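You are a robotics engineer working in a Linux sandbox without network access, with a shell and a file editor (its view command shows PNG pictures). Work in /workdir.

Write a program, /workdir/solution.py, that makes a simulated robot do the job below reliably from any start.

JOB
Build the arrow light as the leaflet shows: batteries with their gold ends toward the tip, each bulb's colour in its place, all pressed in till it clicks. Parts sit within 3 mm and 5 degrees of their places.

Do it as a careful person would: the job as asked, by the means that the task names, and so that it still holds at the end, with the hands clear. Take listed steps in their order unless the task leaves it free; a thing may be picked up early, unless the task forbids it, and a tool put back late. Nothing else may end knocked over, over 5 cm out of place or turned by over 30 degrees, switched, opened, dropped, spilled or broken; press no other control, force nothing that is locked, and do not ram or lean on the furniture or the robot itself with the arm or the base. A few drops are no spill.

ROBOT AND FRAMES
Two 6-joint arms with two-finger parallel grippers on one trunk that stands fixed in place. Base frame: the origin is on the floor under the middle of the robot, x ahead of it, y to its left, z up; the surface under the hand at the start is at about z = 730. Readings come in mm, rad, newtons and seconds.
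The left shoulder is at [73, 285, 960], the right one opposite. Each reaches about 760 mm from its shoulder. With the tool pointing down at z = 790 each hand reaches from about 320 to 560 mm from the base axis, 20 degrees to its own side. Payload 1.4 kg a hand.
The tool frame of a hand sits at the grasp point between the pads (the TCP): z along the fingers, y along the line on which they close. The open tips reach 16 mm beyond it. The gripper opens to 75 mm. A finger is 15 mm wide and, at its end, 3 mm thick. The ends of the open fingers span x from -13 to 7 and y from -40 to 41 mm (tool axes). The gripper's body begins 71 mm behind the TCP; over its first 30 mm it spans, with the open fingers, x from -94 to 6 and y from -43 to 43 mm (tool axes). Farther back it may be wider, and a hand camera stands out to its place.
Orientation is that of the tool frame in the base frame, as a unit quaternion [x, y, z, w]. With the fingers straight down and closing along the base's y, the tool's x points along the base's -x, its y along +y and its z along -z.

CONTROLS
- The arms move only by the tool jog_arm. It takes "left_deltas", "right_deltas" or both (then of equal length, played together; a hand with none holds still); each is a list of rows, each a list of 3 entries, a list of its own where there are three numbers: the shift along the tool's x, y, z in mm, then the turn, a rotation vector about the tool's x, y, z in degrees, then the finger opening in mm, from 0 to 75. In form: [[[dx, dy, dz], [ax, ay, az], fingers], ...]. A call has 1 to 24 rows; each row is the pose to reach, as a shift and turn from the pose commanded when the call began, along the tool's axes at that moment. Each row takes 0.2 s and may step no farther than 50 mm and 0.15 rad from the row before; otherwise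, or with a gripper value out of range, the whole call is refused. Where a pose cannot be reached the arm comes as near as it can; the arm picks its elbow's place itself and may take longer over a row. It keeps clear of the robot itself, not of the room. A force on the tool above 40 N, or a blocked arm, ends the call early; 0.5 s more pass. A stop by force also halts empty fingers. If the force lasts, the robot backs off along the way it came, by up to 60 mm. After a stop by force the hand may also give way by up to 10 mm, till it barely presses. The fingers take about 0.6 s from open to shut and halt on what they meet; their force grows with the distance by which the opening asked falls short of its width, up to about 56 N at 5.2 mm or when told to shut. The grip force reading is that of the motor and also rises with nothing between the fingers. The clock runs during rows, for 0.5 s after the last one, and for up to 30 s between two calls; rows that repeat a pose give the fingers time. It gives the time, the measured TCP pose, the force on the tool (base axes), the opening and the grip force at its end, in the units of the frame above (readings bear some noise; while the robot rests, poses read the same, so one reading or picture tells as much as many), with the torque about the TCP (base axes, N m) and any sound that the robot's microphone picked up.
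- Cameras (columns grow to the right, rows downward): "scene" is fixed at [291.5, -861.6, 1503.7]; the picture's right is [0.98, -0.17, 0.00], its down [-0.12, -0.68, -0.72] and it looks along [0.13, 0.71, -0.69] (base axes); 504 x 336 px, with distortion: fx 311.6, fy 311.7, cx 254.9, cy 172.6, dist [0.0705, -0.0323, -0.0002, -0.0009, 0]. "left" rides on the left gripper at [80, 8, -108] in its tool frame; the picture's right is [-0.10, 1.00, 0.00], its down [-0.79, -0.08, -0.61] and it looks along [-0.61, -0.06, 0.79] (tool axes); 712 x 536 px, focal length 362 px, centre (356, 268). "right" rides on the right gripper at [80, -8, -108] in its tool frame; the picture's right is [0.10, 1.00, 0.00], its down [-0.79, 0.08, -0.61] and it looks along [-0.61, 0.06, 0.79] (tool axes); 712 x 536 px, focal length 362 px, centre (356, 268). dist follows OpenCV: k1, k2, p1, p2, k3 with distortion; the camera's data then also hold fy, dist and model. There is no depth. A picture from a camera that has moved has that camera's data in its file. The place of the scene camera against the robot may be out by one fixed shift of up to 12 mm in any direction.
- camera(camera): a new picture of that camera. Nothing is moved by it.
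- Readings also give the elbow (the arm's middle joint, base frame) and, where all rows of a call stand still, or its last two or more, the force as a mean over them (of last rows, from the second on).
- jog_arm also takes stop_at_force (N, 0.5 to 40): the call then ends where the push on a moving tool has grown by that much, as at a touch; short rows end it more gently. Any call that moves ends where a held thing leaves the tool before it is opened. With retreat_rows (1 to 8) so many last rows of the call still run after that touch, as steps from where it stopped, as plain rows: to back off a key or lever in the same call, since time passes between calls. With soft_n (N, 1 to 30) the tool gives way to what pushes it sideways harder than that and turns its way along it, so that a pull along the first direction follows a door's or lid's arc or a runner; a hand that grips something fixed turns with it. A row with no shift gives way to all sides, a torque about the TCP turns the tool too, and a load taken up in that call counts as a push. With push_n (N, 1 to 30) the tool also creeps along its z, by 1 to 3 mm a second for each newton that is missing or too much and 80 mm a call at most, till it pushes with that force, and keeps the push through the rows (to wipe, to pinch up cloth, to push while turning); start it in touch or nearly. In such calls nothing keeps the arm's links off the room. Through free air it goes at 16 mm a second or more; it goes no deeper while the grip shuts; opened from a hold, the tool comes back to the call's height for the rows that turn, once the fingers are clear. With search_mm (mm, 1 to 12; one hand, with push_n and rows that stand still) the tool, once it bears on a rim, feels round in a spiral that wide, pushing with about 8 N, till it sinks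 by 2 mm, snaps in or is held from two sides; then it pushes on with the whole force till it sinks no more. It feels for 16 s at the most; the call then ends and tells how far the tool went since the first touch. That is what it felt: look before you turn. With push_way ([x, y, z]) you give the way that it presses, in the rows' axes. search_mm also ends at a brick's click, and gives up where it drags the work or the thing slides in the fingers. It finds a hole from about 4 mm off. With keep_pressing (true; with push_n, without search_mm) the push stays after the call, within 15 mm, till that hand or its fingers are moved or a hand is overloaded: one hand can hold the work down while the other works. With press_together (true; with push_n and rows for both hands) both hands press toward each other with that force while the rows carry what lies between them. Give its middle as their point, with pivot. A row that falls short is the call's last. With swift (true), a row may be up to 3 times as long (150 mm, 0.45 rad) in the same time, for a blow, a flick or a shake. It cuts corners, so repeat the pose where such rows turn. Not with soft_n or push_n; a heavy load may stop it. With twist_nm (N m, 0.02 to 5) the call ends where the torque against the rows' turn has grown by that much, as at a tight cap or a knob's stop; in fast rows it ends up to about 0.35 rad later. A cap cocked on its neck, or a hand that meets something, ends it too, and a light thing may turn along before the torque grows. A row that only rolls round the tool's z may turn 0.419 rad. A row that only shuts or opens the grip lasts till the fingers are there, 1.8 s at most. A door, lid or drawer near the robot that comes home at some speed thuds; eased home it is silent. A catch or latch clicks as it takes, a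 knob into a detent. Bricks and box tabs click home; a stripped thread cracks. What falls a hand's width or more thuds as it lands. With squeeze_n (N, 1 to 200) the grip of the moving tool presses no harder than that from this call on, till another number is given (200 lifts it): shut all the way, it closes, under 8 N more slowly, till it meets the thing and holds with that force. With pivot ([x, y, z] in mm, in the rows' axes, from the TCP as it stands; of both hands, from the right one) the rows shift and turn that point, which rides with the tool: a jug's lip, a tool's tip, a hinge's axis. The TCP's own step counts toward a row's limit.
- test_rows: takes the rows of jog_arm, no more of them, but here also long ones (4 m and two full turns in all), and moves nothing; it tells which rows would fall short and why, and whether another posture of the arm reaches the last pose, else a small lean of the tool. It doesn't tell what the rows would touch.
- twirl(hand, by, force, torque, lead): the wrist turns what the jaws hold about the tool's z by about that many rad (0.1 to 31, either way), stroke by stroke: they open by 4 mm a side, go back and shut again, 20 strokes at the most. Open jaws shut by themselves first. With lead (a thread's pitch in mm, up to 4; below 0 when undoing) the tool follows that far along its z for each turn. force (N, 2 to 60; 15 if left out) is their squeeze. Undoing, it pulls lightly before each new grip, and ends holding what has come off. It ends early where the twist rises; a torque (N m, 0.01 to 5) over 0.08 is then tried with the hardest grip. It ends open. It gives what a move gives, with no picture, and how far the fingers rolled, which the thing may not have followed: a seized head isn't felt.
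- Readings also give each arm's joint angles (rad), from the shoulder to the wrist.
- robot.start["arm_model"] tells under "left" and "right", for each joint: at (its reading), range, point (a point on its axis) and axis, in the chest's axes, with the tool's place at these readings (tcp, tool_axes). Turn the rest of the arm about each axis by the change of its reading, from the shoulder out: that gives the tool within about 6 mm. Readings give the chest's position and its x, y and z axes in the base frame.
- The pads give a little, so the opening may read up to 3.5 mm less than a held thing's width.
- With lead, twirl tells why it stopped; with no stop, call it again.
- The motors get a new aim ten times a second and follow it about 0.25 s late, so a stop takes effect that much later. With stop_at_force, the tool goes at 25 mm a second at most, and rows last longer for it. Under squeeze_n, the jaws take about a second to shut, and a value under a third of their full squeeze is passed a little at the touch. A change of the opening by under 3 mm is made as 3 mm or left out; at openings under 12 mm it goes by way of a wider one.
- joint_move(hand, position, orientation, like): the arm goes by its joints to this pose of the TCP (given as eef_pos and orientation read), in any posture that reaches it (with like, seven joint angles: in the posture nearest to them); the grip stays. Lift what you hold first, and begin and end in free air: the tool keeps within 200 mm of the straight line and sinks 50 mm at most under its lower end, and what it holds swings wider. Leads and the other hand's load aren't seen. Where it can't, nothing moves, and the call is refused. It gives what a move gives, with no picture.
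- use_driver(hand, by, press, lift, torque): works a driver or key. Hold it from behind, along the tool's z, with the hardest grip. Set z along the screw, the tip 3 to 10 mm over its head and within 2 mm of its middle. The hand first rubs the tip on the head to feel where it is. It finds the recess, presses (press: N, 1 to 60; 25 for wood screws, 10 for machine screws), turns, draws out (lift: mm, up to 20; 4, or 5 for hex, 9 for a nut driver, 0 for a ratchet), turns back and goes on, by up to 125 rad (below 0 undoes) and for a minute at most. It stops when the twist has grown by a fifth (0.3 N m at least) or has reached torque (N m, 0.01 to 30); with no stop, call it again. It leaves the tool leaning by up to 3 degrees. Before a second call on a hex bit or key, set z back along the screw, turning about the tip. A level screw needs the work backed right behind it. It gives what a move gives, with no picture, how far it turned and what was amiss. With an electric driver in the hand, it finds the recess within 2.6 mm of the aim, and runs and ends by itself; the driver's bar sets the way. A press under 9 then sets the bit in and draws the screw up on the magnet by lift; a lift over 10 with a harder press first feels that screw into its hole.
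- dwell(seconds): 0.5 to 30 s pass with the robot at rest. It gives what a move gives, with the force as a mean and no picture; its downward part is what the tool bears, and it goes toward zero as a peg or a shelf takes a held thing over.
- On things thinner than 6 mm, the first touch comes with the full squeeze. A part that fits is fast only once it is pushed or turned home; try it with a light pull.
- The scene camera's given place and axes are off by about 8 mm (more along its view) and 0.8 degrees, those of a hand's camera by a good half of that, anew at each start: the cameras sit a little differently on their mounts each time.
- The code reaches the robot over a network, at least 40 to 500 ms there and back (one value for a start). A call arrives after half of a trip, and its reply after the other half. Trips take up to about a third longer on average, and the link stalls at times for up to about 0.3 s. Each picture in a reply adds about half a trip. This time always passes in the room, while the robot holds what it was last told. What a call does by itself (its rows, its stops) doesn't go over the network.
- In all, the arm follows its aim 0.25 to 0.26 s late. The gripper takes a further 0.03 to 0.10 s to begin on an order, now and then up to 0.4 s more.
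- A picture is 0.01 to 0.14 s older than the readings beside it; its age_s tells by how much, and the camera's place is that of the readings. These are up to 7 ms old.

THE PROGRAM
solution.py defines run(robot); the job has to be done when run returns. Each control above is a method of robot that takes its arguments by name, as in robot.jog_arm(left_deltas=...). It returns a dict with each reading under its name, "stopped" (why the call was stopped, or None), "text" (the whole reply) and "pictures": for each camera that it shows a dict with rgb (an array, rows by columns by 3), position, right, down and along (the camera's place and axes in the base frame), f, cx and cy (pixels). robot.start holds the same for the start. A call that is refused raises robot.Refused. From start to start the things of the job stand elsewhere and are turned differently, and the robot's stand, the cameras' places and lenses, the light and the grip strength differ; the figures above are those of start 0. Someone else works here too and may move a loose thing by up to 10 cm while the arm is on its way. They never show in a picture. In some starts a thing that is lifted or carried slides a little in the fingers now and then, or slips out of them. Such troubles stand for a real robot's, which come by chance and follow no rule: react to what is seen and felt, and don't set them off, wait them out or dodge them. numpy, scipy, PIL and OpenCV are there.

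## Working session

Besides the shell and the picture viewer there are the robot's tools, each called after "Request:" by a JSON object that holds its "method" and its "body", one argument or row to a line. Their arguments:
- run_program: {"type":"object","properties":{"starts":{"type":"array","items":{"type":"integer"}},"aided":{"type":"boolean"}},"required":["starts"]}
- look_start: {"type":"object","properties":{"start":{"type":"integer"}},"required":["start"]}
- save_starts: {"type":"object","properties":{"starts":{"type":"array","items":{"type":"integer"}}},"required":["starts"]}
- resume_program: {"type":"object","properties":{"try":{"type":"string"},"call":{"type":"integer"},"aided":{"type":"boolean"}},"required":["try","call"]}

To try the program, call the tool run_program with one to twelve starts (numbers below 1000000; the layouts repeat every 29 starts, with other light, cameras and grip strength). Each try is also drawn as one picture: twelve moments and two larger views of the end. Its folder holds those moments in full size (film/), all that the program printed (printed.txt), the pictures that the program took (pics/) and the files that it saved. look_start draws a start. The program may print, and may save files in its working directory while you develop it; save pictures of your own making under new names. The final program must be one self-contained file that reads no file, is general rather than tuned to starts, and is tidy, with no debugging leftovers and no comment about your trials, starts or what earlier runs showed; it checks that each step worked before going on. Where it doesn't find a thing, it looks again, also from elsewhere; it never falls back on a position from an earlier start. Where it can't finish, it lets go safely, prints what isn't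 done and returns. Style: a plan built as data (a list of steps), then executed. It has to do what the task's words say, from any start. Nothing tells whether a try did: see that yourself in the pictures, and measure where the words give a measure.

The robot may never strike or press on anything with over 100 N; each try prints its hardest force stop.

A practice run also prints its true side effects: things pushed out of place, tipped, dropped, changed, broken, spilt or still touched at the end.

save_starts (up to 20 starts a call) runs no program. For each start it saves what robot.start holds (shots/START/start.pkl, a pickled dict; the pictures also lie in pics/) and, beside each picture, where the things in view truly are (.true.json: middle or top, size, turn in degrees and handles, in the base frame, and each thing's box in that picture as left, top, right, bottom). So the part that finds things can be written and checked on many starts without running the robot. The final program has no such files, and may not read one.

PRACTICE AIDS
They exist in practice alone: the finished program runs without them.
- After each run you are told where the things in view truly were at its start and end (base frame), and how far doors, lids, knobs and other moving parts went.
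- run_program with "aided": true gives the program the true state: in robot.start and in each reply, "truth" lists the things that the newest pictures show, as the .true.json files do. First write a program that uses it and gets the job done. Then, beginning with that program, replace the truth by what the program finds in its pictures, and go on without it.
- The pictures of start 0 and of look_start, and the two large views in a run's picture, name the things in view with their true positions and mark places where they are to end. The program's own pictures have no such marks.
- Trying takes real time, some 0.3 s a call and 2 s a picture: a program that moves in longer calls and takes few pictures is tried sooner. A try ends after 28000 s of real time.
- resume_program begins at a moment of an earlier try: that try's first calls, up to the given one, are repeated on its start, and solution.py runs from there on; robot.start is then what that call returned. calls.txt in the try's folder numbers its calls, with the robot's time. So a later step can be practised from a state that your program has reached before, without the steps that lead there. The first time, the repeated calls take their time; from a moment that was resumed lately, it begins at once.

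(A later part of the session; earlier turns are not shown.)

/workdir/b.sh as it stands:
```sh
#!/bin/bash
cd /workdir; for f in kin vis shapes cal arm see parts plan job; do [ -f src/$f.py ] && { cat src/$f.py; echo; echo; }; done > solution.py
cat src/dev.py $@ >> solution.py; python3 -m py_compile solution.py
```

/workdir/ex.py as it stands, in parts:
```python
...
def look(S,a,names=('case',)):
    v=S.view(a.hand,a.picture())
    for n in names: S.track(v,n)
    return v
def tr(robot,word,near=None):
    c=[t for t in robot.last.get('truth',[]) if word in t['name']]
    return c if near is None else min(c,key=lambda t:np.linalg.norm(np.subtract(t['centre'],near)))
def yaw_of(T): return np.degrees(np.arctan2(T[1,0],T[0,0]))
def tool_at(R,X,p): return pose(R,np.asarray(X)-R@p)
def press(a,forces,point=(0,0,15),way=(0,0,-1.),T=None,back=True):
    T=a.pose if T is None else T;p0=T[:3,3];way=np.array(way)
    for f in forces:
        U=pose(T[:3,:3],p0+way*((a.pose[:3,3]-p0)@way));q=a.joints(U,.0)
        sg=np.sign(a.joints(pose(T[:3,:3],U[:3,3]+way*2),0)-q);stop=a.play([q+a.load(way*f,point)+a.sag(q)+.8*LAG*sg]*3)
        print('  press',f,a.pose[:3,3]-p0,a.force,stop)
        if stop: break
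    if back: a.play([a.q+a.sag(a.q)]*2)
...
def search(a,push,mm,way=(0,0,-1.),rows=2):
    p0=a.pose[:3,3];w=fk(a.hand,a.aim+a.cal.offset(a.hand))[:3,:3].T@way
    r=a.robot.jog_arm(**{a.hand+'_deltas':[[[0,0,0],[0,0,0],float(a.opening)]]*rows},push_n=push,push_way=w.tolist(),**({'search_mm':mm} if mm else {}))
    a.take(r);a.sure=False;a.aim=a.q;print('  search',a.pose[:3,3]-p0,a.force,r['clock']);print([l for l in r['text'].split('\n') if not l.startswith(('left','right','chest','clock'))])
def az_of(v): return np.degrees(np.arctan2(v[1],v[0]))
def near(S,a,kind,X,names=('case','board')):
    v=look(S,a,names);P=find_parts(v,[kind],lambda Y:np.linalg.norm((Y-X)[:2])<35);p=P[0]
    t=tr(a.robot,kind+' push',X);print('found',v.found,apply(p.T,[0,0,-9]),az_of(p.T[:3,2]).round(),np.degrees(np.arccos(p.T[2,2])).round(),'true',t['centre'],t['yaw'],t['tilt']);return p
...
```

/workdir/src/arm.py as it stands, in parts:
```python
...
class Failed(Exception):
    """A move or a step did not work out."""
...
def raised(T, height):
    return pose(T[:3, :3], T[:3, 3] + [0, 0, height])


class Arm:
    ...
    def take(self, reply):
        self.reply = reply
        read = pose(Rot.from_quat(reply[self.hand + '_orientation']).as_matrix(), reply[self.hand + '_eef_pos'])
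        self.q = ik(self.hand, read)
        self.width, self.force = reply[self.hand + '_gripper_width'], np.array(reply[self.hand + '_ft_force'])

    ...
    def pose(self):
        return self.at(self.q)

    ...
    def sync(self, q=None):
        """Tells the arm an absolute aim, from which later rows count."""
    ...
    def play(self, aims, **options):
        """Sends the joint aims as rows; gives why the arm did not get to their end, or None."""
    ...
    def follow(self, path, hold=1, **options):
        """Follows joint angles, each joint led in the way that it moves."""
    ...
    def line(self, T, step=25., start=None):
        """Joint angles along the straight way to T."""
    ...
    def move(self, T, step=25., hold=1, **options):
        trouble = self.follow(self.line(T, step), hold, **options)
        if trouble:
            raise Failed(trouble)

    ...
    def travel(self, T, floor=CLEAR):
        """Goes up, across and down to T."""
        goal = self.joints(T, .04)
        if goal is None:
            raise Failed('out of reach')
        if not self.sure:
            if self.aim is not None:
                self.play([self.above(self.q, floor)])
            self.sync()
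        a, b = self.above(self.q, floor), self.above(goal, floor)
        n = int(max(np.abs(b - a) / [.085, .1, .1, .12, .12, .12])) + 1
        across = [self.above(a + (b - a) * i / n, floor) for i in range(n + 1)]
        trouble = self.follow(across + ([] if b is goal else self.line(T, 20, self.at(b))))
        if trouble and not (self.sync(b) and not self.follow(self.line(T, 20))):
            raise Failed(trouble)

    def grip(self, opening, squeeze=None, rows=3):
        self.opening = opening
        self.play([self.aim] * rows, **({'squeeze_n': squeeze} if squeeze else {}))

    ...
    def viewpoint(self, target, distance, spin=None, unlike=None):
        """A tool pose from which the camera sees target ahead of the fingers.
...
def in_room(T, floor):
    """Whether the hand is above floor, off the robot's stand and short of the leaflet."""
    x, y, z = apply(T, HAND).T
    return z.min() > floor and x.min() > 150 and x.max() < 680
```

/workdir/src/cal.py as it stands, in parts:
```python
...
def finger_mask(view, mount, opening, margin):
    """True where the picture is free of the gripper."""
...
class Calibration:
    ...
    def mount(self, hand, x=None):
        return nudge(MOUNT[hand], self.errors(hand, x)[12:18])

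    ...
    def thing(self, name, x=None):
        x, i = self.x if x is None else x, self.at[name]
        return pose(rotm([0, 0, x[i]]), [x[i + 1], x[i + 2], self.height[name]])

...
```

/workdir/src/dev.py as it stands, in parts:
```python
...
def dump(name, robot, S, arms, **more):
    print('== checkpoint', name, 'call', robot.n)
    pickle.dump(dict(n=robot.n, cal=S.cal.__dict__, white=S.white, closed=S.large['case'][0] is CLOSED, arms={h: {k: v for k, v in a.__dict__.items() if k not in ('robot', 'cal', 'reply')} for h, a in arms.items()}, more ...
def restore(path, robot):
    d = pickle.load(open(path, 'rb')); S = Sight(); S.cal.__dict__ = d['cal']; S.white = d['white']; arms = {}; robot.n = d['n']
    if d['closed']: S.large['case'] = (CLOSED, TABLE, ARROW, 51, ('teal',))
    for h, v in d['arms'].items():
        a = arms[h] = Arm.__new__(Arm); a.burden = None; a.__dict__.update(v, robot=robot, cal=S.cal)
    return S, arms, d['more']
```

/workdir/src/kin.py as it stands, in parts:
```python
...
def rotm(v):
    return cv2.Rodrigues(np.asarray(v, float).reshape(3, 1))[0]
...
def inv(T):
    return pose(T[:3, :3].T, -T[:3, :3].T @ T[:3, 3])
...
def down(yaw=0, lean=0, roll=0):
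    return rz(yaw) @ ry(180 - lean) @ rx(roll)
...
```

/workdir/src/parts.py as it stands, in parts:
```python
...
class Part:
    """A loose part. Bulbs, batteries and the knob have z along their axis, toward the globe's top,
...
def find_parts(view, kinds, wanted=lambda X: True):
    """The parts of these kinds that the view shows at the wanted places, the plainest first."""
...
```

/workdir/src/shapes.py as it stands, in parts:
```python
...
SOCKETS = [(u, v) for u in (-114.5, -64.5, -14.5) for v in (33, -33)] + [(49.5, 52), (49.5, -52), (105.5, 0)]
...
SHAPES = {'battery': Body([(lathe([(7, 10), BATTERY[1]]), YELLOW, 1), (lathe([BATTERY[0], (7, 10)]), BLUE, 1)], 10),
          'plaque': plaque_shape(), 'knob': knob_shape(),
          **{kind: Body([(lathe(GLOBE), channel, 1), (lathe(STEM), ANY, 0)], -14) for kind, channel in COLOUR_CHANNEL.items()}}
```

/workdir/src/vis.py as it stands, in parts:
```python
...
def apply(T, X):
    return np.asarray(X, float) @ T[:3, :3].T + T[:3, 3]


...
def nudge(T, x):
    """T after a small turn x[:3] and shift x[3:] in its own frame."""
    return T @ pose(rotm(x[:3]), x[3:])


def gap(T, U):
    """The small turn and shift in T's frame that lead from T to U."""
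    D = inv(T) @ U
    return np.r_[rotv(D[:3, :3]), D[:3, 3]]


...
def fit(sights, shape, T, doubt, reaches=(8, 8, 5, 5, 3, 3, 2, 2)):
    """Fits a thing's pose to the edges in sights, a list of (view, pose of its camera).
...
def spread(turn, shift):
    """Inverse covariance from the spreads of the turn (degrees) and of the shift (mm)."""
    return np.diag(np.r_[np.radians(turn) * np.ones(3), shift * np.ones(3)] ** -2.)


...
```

View /workdir/v/a.png

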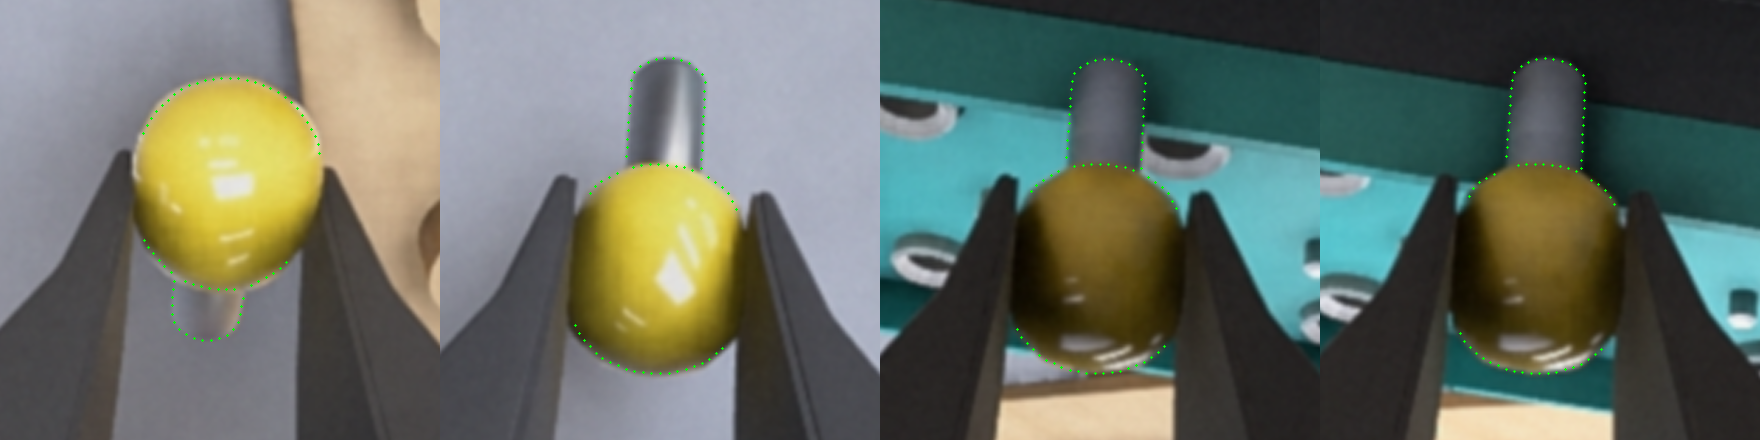

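```bash
cd /workdir && python3 - <<'E'
s=open('src/arm.py').read()
s=s.replace("""        self.reply = reply
        read""","""        self.reply = reply
        self.clicks += 'snap' in str(reply.get('heard'))
        read""")
s=s.replace("""        if trouble and not (self.sync(b) and not self.follow(self.line(T, 20))):
            raise Failed(trouble)
""","""        if trouble and not (self.sync(b) and not self.follow(self.line(T, 20))):
            raise Failed(trouble)
        self.sync(self.aim)
""")
s=s.replace("x.min() > 150","x[z < 925].min(initial=999) > 182 and x.min() > 120")
open('src/arm.py','w').write(s)
E
cat > exp6.py <<'E'
def inhand(S,a,kind,G,names=(),sp=(3,1.5)):
    v=look(S,a,names);v.mask=finger_mask(v,S.cal.mount(a.hand),a.width,3);G=pose(G[:3,:3],G[:3,3]*[1,0,1]);R=np.kron(np.eye(2),G[:3,:3])
    H,sh,n,_=fit([(v,S.cal.mount(a.hand))],SHAPES[kind],G,R.T@spread([8,sp[0],8],[sp[1],.7,sp[1]])@R,(10,8,6,5,4,3,2,2))
    print('inhand',v.found,H[:3,3],-H[:3,2]*100,'expected',G[:3,3],-G[:3,2]*100,round(sh,2),n);return H
def main(robot):
    S,arms,m=restore('/workdir/runs/024_start0/c12.pkl',robot);cal=S.cal;a=arms['right'];a.sure=False
    kind='yellow';X=m['T'][:3,3];p=Part(kind,m['T'])
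    T=tool_at(down(az_of(p.T[:3,2]),-38),p.place,[-2,0,6]);a.travel(raised(T,45));p=near(S,a,kind,X)
    T=tool_at(down(az_of(p.T[:3,2]),-38),p.place,[-2,0,6]);a.move(raised(T,22),hold=2);a.move(T,8,hold=2);print(a.pose[:3,3]-T[:3,3],a.force);a.grip(0,200,6);print(a.width);G0=inv(a.pose)@p.T
    a.move(raised(T,50),hold=2);G=inhand(S,a,kind,G0)
    tip=lambda:apply(inv(cal.thing('case'))@a.pose@G,[0,0,-32.5])-[*at,42]
    def goal():
        C=cal.thing('case');s=-G[:3,2];R=down(yaw_of(C)-90,np.degrees(np.arctan2(s[0],s[2])));R=rotm(np.cross(R@s,[0,0,-1]))@R
        return tool_at(R,apply(C,[*at,42+32.5]),G[:3,3])
    for k,at in enumerate([SOCKETS[i] for i in (2,0,1,3,5,4,2)]):
        print('--',at)
        a.travel(raised(goal(),22));G=inhand(S,a,kind,G0,('case',));T=goal();a.move(raised(T,7),5,hold=2);print('tip',tip(),a.force)
        a.move(raised(T,-6),4,hold=2);print('tip',tip(),a.force)
        if tip()[2]>-3.5:
            search(a,10,5);print('tip',tip(),tr(robot,'yellow push',goal()[:3,3])['foot_top_z'] if 'truth' in robot.last and tr(robot,'yellow push') else '')
        else: press(a,(8,8),G[:3,3],back=False);print('tip',tip())
        if k==6: break
        a.play([a.q]*2);a.move(raised(a.pose,25-tip()[2]),5)
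    dump('c14',robot,S,arms,G=G)
    if not a.sure: a.sync()
    press(a,(12,16,20,24,27),G[:3,3]);print('tip',tip(),a.clicks);a.grip(32);a.move(raised(a.pose,50));look(S,a);print(tr(robot,'yellow push',goal()[:3,3]))
E
./b.sh ex.py exp6.py
```

```text
(no output)
```

Request:
{"method": "resume_program", "body": {
  "try": "024_start0",
  "call": 183,
  "aided": true
}}

```text
start 0: the program ran to its end; ended at 550 s after 81 calls; force stops 0; side effects: none; picture: runs/025_start0/film.png
truly, at the start (base frame, mm): arrow light case middle [418.0, -65.0, 754.0], turned -168.0 degrees; teal arrow face middle [526.0, 248.0, 760.0], turned -87.0 degrees; white party plaque middle [588.0, -533.0, 746.0], turned 26.0 degrees; black switch knob middle [432.0, 371.0, 749.0], turned -87.0 degrees; blue and gold battery middle [611.0, -339.0, 746.0], turned -54.0 degrees; blue and gold battery middle [383.0, -378.0, 742.0], turned -156.0 degrees; red push-in bulb middle [502.0, -550.0, 743.0], turned -61.0 degrees; yellow push-in bulb middle [435.0, -253.0, 752.0], turned -40.0 degrees; blue push-in bulb middle [371.0, -494.0, 741.0], turned 141.0 degrees; red push-in bulb middle [344.0, -481.0, 741.0], turned 77.0 degrees; yellow push-in bulb middle [379.0, -301.0, 741.0], turned -150.0 degrees; blue push-in bulb middle [604.0, -397.0, 750.0], turned -24.0 degrees; red push-in bulb middle [580.0, -155.0, 741.0], turned 61.0 degrees; yellow push-in bulb middle [503.0, -250.0, 750.0], turned 63.0 degrees; blue push-in bulb middle [513.0, -441.0, 750.0], turned 43.0 degrees; arrow face board middle [526.0, 250.0, 740.0], turned -87.0 degrees
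truly, at the end (base frame, mm): arrow light case middle [317.0, -35.0, 754.0], turned 146.0 degrees; teal arrow face middle [317.0, -35.0, 773.0], turned 146.0 degrees; white party plaque middle [588.0, -533.0, 746.0], turned 26.0 degrees; black switch knob middle [274.0, -6.0, 778.0], turned -136.0 degrees; blue and gold battery middle [611.0, -339.0, 746.0], turned -54.0 degrees; red push-in bulb middle [501.0, -550.0, 743.0], turned -62.0 degrees; yellow push-in bulb middle [435.0, -253.0, 752.0], turned -39.0 degrees; blue push-in bulb middle [371.0, -494.0, 741.0], turned 141.0 degrees; red push-in bulb middle [344.0, -481.0, 741.0], turned 77.0 degrees; yellow push-in bulb middle [353.0, -98.0, 781.0], turned 81.0 degrees; blue push-in bulb middle [605.0, -397.0, 750.0], turned -25.0 degrees; red push-in bulb middle [580.0, -155.0, 741.0], turned 61.0 degrees; yellow push-in bulb middle [503.0, -249.0, 750.0], turned 71.0 degrees; blue push-in bulb middle [514.0, -441.0, 750.0], turned 43.0 degrees; yellow birthday t-shirt middle [300.0, 519.0, 758.0], its own corners (two of the hem, then the upper outer ends) [[237.0, 537.0, 732.0], [266.0, 450.0, 732.0], [296.0, 423.0, 731.0], [256.0, 601.0, 731.0]], the middle of its top edge [400.0, 498.0, 732.0], 20% lying open; bulb board middle [510.0, -395.0, 741.0], turned -90.0 degrees
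[0.6 3.7 4. ] [ 0.5 -1.5  1.1]
tip [ 1.1  0.6 -7. ] [ 0.6 -1.2  2.2]
  press 8 [-1.6 -0.6 -5.1] [3.6 1.8 1.1] None
  press 8 [-1.3 -0.7 -9.8] [1.9 1.1 5.1] None
tip [  2.    2.  -16.8]
-- (-114.5, 33)
inhand {'case'} [-4.  -0.1  9.6] [56.3 -0.2 82.7] expected [-3.2 -0.  10. ] [54.3 -0.6 83.9] 0.77 56
tip [2.  1.9 5. ] [0.2 0.3 1.1]
tip [ 0.2 -0.1 -6.7] [-0.1  0.   0.9]
  press 8 [-1.4 -0.4 -8.2] [2.1 2.3 0.5] None
  press 8 [ -1.3  -0.5 -11.1] [0.4 0.2 8.9] None
tip [  1.3   1.6 -18. ]
-- (-114.5, -33)
inhand {'case'} [-3.8  0.2  9.3] [55.9 -1.2 82.9] expected [-3.2 -0.  10. ] [54.3 -0.6 83.9] 0.89 65
tip [0.8 2.1 6.6] [-0.5  0.3  1.1]
tip [ 0.8  0.1 -5.2] [ 0.3 -0.5  1.5]
  press 8 [-1.3 -1.3 -6.7] [2.6 2.9 2. ] None
  press 8 [ -0.9  -1.5 -11.4] [1.6 0.7 6.6] None
tip [  0.7   2.1 -16.7]
-- (-64.5, -33)
inhand {'case'} [-3.6  0.   9.2] [56.2 -0.9 82.7] expected [-3.2 -0.  10. ] [54.3 -0.6 83.9] 0.65 46
tip [0.6 1.3 7.2] [-0.4  0.8 -0.1]
tip [ 0.   1.  -5.2] [-0.1 -0.6  1.8]
  press 8 [-2.2 -0.9 -8.1] [3.  2.  1.4] None
  press 8 [ -2.2  -0.7 -12.3] [1.  0.7 6.4] None
tip [  1.5   3.3 -17.6]
-- (-14.5, -33)
inhand {'case'} [-3.7 -0.4  9.3] [56.2  0.7 82.7] expected [-3.2 -0.  10. ] [54.3 -0.6 83.9] 0.75 55
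tip [0.3 1.7 5.4] [ 0.2 -0.2  0.5]
tip [-0.7  1.7 -6.3] [0.2 0.5 1.5]
  press 8 [-2.9 -0.3 -6.3] [2.  3.7 2. ] None
  press 8 [ -2.7   0.1 -11.7] [0.6 1.5 6.8] None
tip [  2.    3.6 -18. ]
-- (-14.5, 33)
inhand {'case'} [-4.  -0.4  9.5] [55.8  0.6 83. ] expected [-3.2 -0.  10. ] [54.3 -0.6 83.9] 0.71 51
tip [0.5 2.5 5.3] [-0.3  0.7  0.9]
tip [ 0.7  0.8 -6.2] [-0.8  0.5  1.7]
  press 8 [-2.7  0.2 -3.9] [1.8 2.1 2.1] None
  press 8 [-3.   0.4 -8.3] [1.3 1.8 2.2] None
tip [  3.9   2.4 -14.6]
-- (-64.5, 33)
inhand {'case'} [-4.  -0.2  9.6] [55.6 -0.3 83.1] expected [-3.2 -0.  10. ] [54.3 -0.6 83.9] 0.76 55
tip [2.1 0.6 6.3] [0.  0.6 1.3]
tip [-0.6  0.1 -5.1] [-0.9  2.4  0.8]
  press 8 [-2.4  0.3 -4.6] [1.5 3.  1.9] None
  press 8 [-2.9  0.3 -9.1] [2.3 3.  1.6] None
tip [  2.3   1.7 -14.2]
== checkpoint c14 call 255
  press 12 [-1.3 -0.2 -2.8] [ 1.3  1.3 10.1] None
  press 16 [-3.2 -0.6 -4.9] [ 0.1 -0.9 18.2] None
  press 20 [-6.  -1.3 -7.7] [-0.5 -0.5 20.3] None
  press 24 [ -8.   -2.  -11.2] [-0.7  0.1 23.9] None
   # 260 heard: snap
  press 27 [ -8.6  -1.4 -12.5] [-2.3 -1.5 29.8] None
tip [  3.1  -0.7 -16.3] 1
{'name': 'yellow push-in bulb', 'centre': [353.0, -98.0, 781.0], 'size': [26.0, 26.0, 47.0], 'yaw': 81.0, 'tilt': 0, 'foot_top_z': [757.0, 804.0]}
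```

```bash
cd /workdir && cat > exp6.py <<'E'
def main(robot):
    S,arms,m=restore('/workdir/runs/025_start0/c14.pkl',robot);cal=S.cal;a=arms['right'];at=SOCKETS[2]
    a.play([a.q]*2);a.grip(32);a.move(raised(a.pose,45));look(S,a);C=cal.thing('case');print(tr(robot,'yellow push',apply(C,[*at,50])))
    a.opening=12
    def goal(): C=cal.thing('case');return tool_at(down(yaw_of(C)-90),apply(C,[*at,73]),[1,0,15.5])
    a.travel(raised(goal(),25));look(S,a);print(tr(robot,'yellow push',apply(C,[*at,50])));a.move(raised(goal(),8),5,hold=2);a.move(goal(),4,hold=2);print(a.pose[:3,3]-goal()[:3,3],a.force)
    press(a,(6,10,13,16,19,22,25,28),[1,0,15.5],T=goal());print(a.clicks);a.move(raised(a.pose,45));look(S,a);print(tr(robot,'yellow push',apply(C,[*at,50])))
    X=np.array([588,-533,746.]);a.opening=44;a.travel(a.viewpoint(X,220));v=look(S,a,('board',));p=find_parts(v,['plaque'],lambda Y:np.linalg.norm((Y-X)[:2])<45)[0]
    print(p.place,yaw_of(p.T),p.T[:3,2],p.score,tr(robot,'plaque'))
    dump('c15',robot,S,arms,T=p.T)
E
./b.sh ex.py exp6.py
```

```text
(no output)
```

Request:
{"method": "resume_program", "body": {
  "try": "025_start0",
  "call": 255,
  "aided": true
}}

```text
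start 0: the program ran to its end; ended at 577 s after 23 calls; force stops 0; side effects: none; picture: runs/026_start0/film.png
truly, at the start (base frame, mm): arrow light case middle [418.0, -65.0, 754.0], turned -168.0 degrees; teal arrow face middle [526.0, 248.0, 760.0], turned -87.0 degrees; white party plaque middle [588.0, -533.0, 746.0], turned 26.0 degrees; black switch knob middle [432.0, 371.0, 749.0], turned -87.0 degrees; blue and gold battery middle [611.0, -339.0, 746.0], turned -54.0 degrees; blue and gold battery middle [383.0, -378.0, 742.0], turned -156.0 degrees; red push-in bulb middle [502.0, -550.0, 743.0], turned -61.0 degrees; yellow push-in bulb middle [435.0, -253.0, 752.0], turned -40.0 degrees; blue push-in bulb middle [371.0, -494.0, 741.0], turned 141.0 degrees; red push-in bulb middle [344.0, -481.0, 741.0], turned 77.0 degrees; yellow push-in bulb middle [379.0, -301.0, 741.0], turned -150.0 degrees; blue push-in bulb middle [604.0, -397.0, 750.0], turned -24.0 degrees; red push-in bulb middle [580.0, -155.0, 741.0], turned 61.0 degrees; yellow push-in bulb middle [503.0, -250.0, 750.0], turned 63.0 degrees; blue push-in bulb middle [513.0, -441.0, 750.0], turned 43.0 degrees; arrow face board middle [526.0, 250.0, 740.0], turned -87.0 degrees
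truly, at the end (base frame, mm): arrow light case middle [317.0, -35.0, 754.0], turned 146.0 degrees; teal arrow face middle [317.0, -35.0, 773.0], turned 146.0 degrees; white party plaque middle [588.0, -533.0, 746.0], turned 26.0 degrees; blue and gold battery middle [611.0, -339.0, 746.0], turned -54.0 degrees; red push-in bulb middle [501.0, -550.0, 743.0], turned -62.0 degrees; yellow push-in bulb middle [435.0, -253.0, 752.0], turned -39.0 degrees; blue push-in bulb middle [371.0, -494.0, 741.0], turned 141.0 degrees; red push-in bulb middle [344.0, -481.0, 741.0], turned 77.0 degrees; blue push-in bulb middle [605.0, -397.0, 750.0], turned -25.0 degrees; red push-in bulb middle [580.0, -155.0, 741.0], turned 61.0 degrees; yellow push-in bulb middle [503.0, -249.0, 750.0], turned 71.0 degrees; blue push-in bulb middle [514.0, -441.0, 750.0], turned 43.0 degrees; bulb board middle [510.0, -395.0, 741.0], turned -90.0 degrees; yellow birthday t-shirt middle [300.0, 519.0, 758.0], its own corners (two of the hem, then the upper outer ends) [[237.0, 537.0, 732.0], [266.0, 450.0, 732.0], [296.0, 423.0, 731.0], [256.0, 601.0, 731.0]], the middle of its top edge [400.0, 498.0, 732.0], 20% lying open; arrow face board middle [526.0, 250.0, 740.0], turned -87.0 degrees
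{'name': 'yellow push-in bulb', 'centre': [353.0, -99.0, 782.0], 'size': [26.0, 26.0, 47.0], 'yaw': 83.0, 'tilt': 0, 'foot_top_z': [758.0, 805.0]}
{'name': 'yellow push-in bulb', 'centre': [353.0, -99.0, 782.0], 'size': [26.0, 26.0, 47.0], 'yaw': 83.0, 'tilt': 0, 'foot_top_z': [758.0, 805.0]}
[ 1.3 -0.1  1.2] [-0.5 -0.6  1.3]
  press 6 [ 0.5 -0.5 -1.1] [-0.3  0.2  5.7] None
  press 10 [ 0.1 -0.  -2.1] [0.4 0.1 9.8] None
  press 13 [-0.1  0.2 -2.9] [ 0.2  0.2 13.8] None
  press 16 [-0.1  0.3 -3.4] [ 1.   0.9 17.7] None
  press 19 [-0.   0.4 -4. ] [ 1.4  0.9 22. ] None
  press 22 [-0.1  0.1 -5.1] [ 0.4  0.5 22.9] None
   # 271 heard: snap
  press 25 [ 0.2  0.2 -6.7] [ 0.3 -0.1 25.7] None
  press 28 [-1.1 -0.  -7.9] [ 0.  -0.8 28.4] None
1
{'name': 'yellow push-in bulb', 'centre': [353.0, -98.0, 781.0], 'size': [26.0, 26.0, 47.0], 'yaw': 83.0, 'tilt': 0, 'foot_top_z': [757.0, 804.0]}
[ 595.8 -536.3  748.5] 25.75632233088435 [0. 0. 1.] 97.30831658162296 [{'name': 'white party plaque', 'centre': [588.0, -533.0, 746.0], 'size': [104.0, 28.0, 14.0], 'yaw': 26.0, 'tilt': 0, 'foot_top_z': [739.0, 753.0]}]
== checkpoint c15 call 278
```

```bash
cd /workdir && cp -r src src_old3 && cat > src/kin.py <<'E'
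"""Builds the arrow light: case, batteries, face, knob, plaque and bulbs, in the leaflet's order.

Lengths are in mm. A pose is a 4x4 matrix in the base frame; many functions also take stacks of poses.
"""
import copy
import itertools
from collections import namedtuple

import cv2
import numpy as np
from scipy.spatial.transform import Rotation as Rot

# ---------------------------------------------------------------- poses and kinematics

UP = np.array([0., 0, 1])
SIDE = {'left': 1, 'right': -1}
LIM = np.array([[-2.583, 3.019], [-1.536, 2.059], [0.035, 3.054], [-1.536, 1.536], [0.035, 3.107], [-2.059, 2.059]])


def unit(v):
    v = np.asarray(v, float)
    return v / np.maximum(np.linalg.norm(v, axis=-1, keepdims=True), 1e-9)


def rotm(v):
    return cv2.Rodrigues(np.asarray(v, float).reshape(3, 1))[0]


def about(axis, degrees):
    angle, i, j = np.radians(degrees), (axis + 1) % 3, (axis + 2) % 3
    R = np.zeros(np.shape(angle) + (3, 3))
    R[..., axis, axis], R[..., i, i], R[..., j, j] = 1, np.cos(angle), np.cos(angle)
    R[..., j, i], R[..., i, j] = np.sin(angle), -np.sin(angle)
    return R


def rx(degrees):
    return about(0, degrees)


def ry(degrees):
    return about(1, degrees)


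def rz(degrees):
    return about(2, degrees)


def down(yaw=0, lean=0, roll=0):
    """The fingers point down and lean toward yaw; the camera is on the side away from yaw."""
    return rz(yaw) @ ry(180 - lean) @ rx(roll)


def onto(a, b):
    """The least turn that takes the direction a to b."""
    axis = np.cross(a, b)
    return rotm(unit(axis) * np.arctan2(np.linalg.norm(axis), np.dot(a, b)))


def heading(v):
    return np.degrees(np.arctan2(v[1], v[0]))


def pose(R=np.eye(3), p=(0, 0, 0)):
    T = np.zeros((np.shape(R)[:-2] or np.shape(p)[:-1]) + (4, 4))
    T[..., :3, :3], T[..., :3, 3], T[..., 3, 3] = R, p, 1
    return T


def turn(R, v):
    return (R @ np.asarray(v, float)[..., None])[..., 0]


def inv(T):
    R = np.swapaxes(T[..., :3, :3], -1, -2)
    return pose(R, -turn(R, T[..., :3, 3]))


def apply(T, X):
    X = np.asarray(X, float) @ np.swapaxes(T[..., :3, :3], -1, -2)
    return X + (T[:3, 3] if T.ndim == 2 else T[..., None, :3, 3])


def raised(T, height):
    return pose(T[..., :3, :3], T[..., :3, 3] + height * UP)


def pinned(R, point, X):
    """The pose, turned by R, whose own point lies at X."""
    return pose(R, X - turn(R, point))


def nudge(T, x):
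    """T after a small turn x[:3] and shift x[3:] in its own frame."""
    return T @ pose(rotm(x[:3]), x[3:])


def gap(T, U):
    """The small turn and shift in T's frame that lead from T to U."""
    D = inv(T) @ U
    return np.r_[Rot.from_matrix(D[:3, :3]).as_rotvec(), D[:3, 3]]


def combinations(*choices):
    """One array for each choice, together running through all their combinations."""
    return np.array(list(itertools.product(*choices)), float).T


def fk(hand, q, jacobian=False):
    """The tool's pose at the joint angles q."""
    s = SIDE[hand]
    points = np.array([[x, 300. * s, z] for x, z in [(60, 919), (80, 960), (80, 1224), (20, 1469), (20, 1543), (20, 1543)]])
    axes = np.array([[0, 0, -s], [0, 1, 0], [0, 1, 0], [0, 1, 0], [-s, 0, 0], [0, 1, 0.]])
    R, p = np.eye(3), np.zeros(3)
    for point, axis, angle in zip(points, axes, q):
        point_now, axis_now = R @ point + p, R @ axis
        R = R @ rotm(axis * angle)
        p = point_now - R @ point
        point[:], axis[:] = point_now, axis_now
    T = pose(R, p) @ pose(rx(90 * s), [64, 133.7 * s, 1543])
    return (T, np.vstack([np.cross(axes, T[:3, 3] - points).T, axes.T])) if jacobian else T


def ik(hand, T):
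    """The joint angles, elbow up, that put the tool at T."""
    s, upper, fore = SIDE[hand], 264., np.hypot(60, 245)
    wrist = T[..., :3, 3] - T[..., :3, :3] @ [44, 0, 166.3] - [60, 300 * s, 960]
    swing = np.arctan2(wrist[..., 1], wrist[..., 0])
    R = rz(-np.degrees(swing)) @ T[..., :3, :3]
    pitch, bend = np.arctan2(R[..., 0, 2], R[..., 2, 2]) % (2 * np.pi), np.arccos(np.clip(-s * R[..., 1, 2], -1, 1))
    out, high = np.hypot(wrist[..., 0], wrist[..., 1]) - 20 - 74 * np.sin(pitch), wrist[..., 2] - 74 * np.cos(pitch)
    fold = np.arccos(np.clip((out ** 2 + high ** 2 - upper ** 2 - fore ** 2) / (2 * upper * fore), -1, 1))
    shoulder = np.arctan2(out, high) - np.arctan2(fore * np.sin(fold), upper + fore * np.cos(fold))
    elbow = fold + np.arctan2(60, 245)
    x = turn(rx(s * np.degrees(bend)) @ ry(-np.degrees(pitch)), R[..., 0])
    return np.stack([-s * swing, shoulder, elbow, pitch - shoulder - elbow, bend, np.arctan2(-x[..., 2], x[..., 0])], -1)
E
python3 - <<'E'
import re,time,numpy as np
s=open('/workdir/src/vis.py').read()
def cut(s,name):
    return re.sub(r'def %s\(.*?\n\n\n'%name,'',s,count=1,flags=re.S)
for n in('apply','unit','nudge','gap'): s=cut(s,n)
open('/workdir/src/vis.py','w').write(s)
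A={};B={};exec(open('/workdir/src_old3/kin.py').read(),A);exec(open('/workdir/src/kin.py').read(),B)
for h in('left','right'):
    Q=np.array([.3,.5,1.5,.4,1.5,0])+np.random.uniform(-.6,.6,(200,6));T=np.array([A['fk'](h,q) for q in Q])
    print(np.abs(T-[B['fk'](h,q) for q in Q]).max(),np.abs(B['ik'](h,T)-[A['ik'](h,t) for t in T]).max(),np.abs(A['fk'](h,Q[0],True)[1]-B['fk'](h,Q[0],True)[1]).max(),np.abs(A['down'](10,20,30)-B['down'](10,20,30)).max())
for M in(A,B):
    t=time.time();[M['fk'](h,q) for q in Q];t1=time.time();[M['ik'](h,t) for t in T];print((t1-t)/200,(time.time()-t1)/200)
t=time.time();B['ik'](h,T);print(time.time()-t)
E
grep -n "rotv" src/*.py
```

```text
1.1368683772161603e-12 6.661338147750939e-16 3.410605131648481e-13 0.0
1.1368683772161603e-12 6.661338147750939e-16 2.8421709430404007e-13 0.0
0.00010059595108032227 0.00017865777015686036
9.235620498657227e-05 6.052732467651367e-05
0.000244140625
src/kin.py:101:    return np.r_[Rot.from_matrix(D[:3, :3]).as_rotvec(), D[:3, 3]]
```

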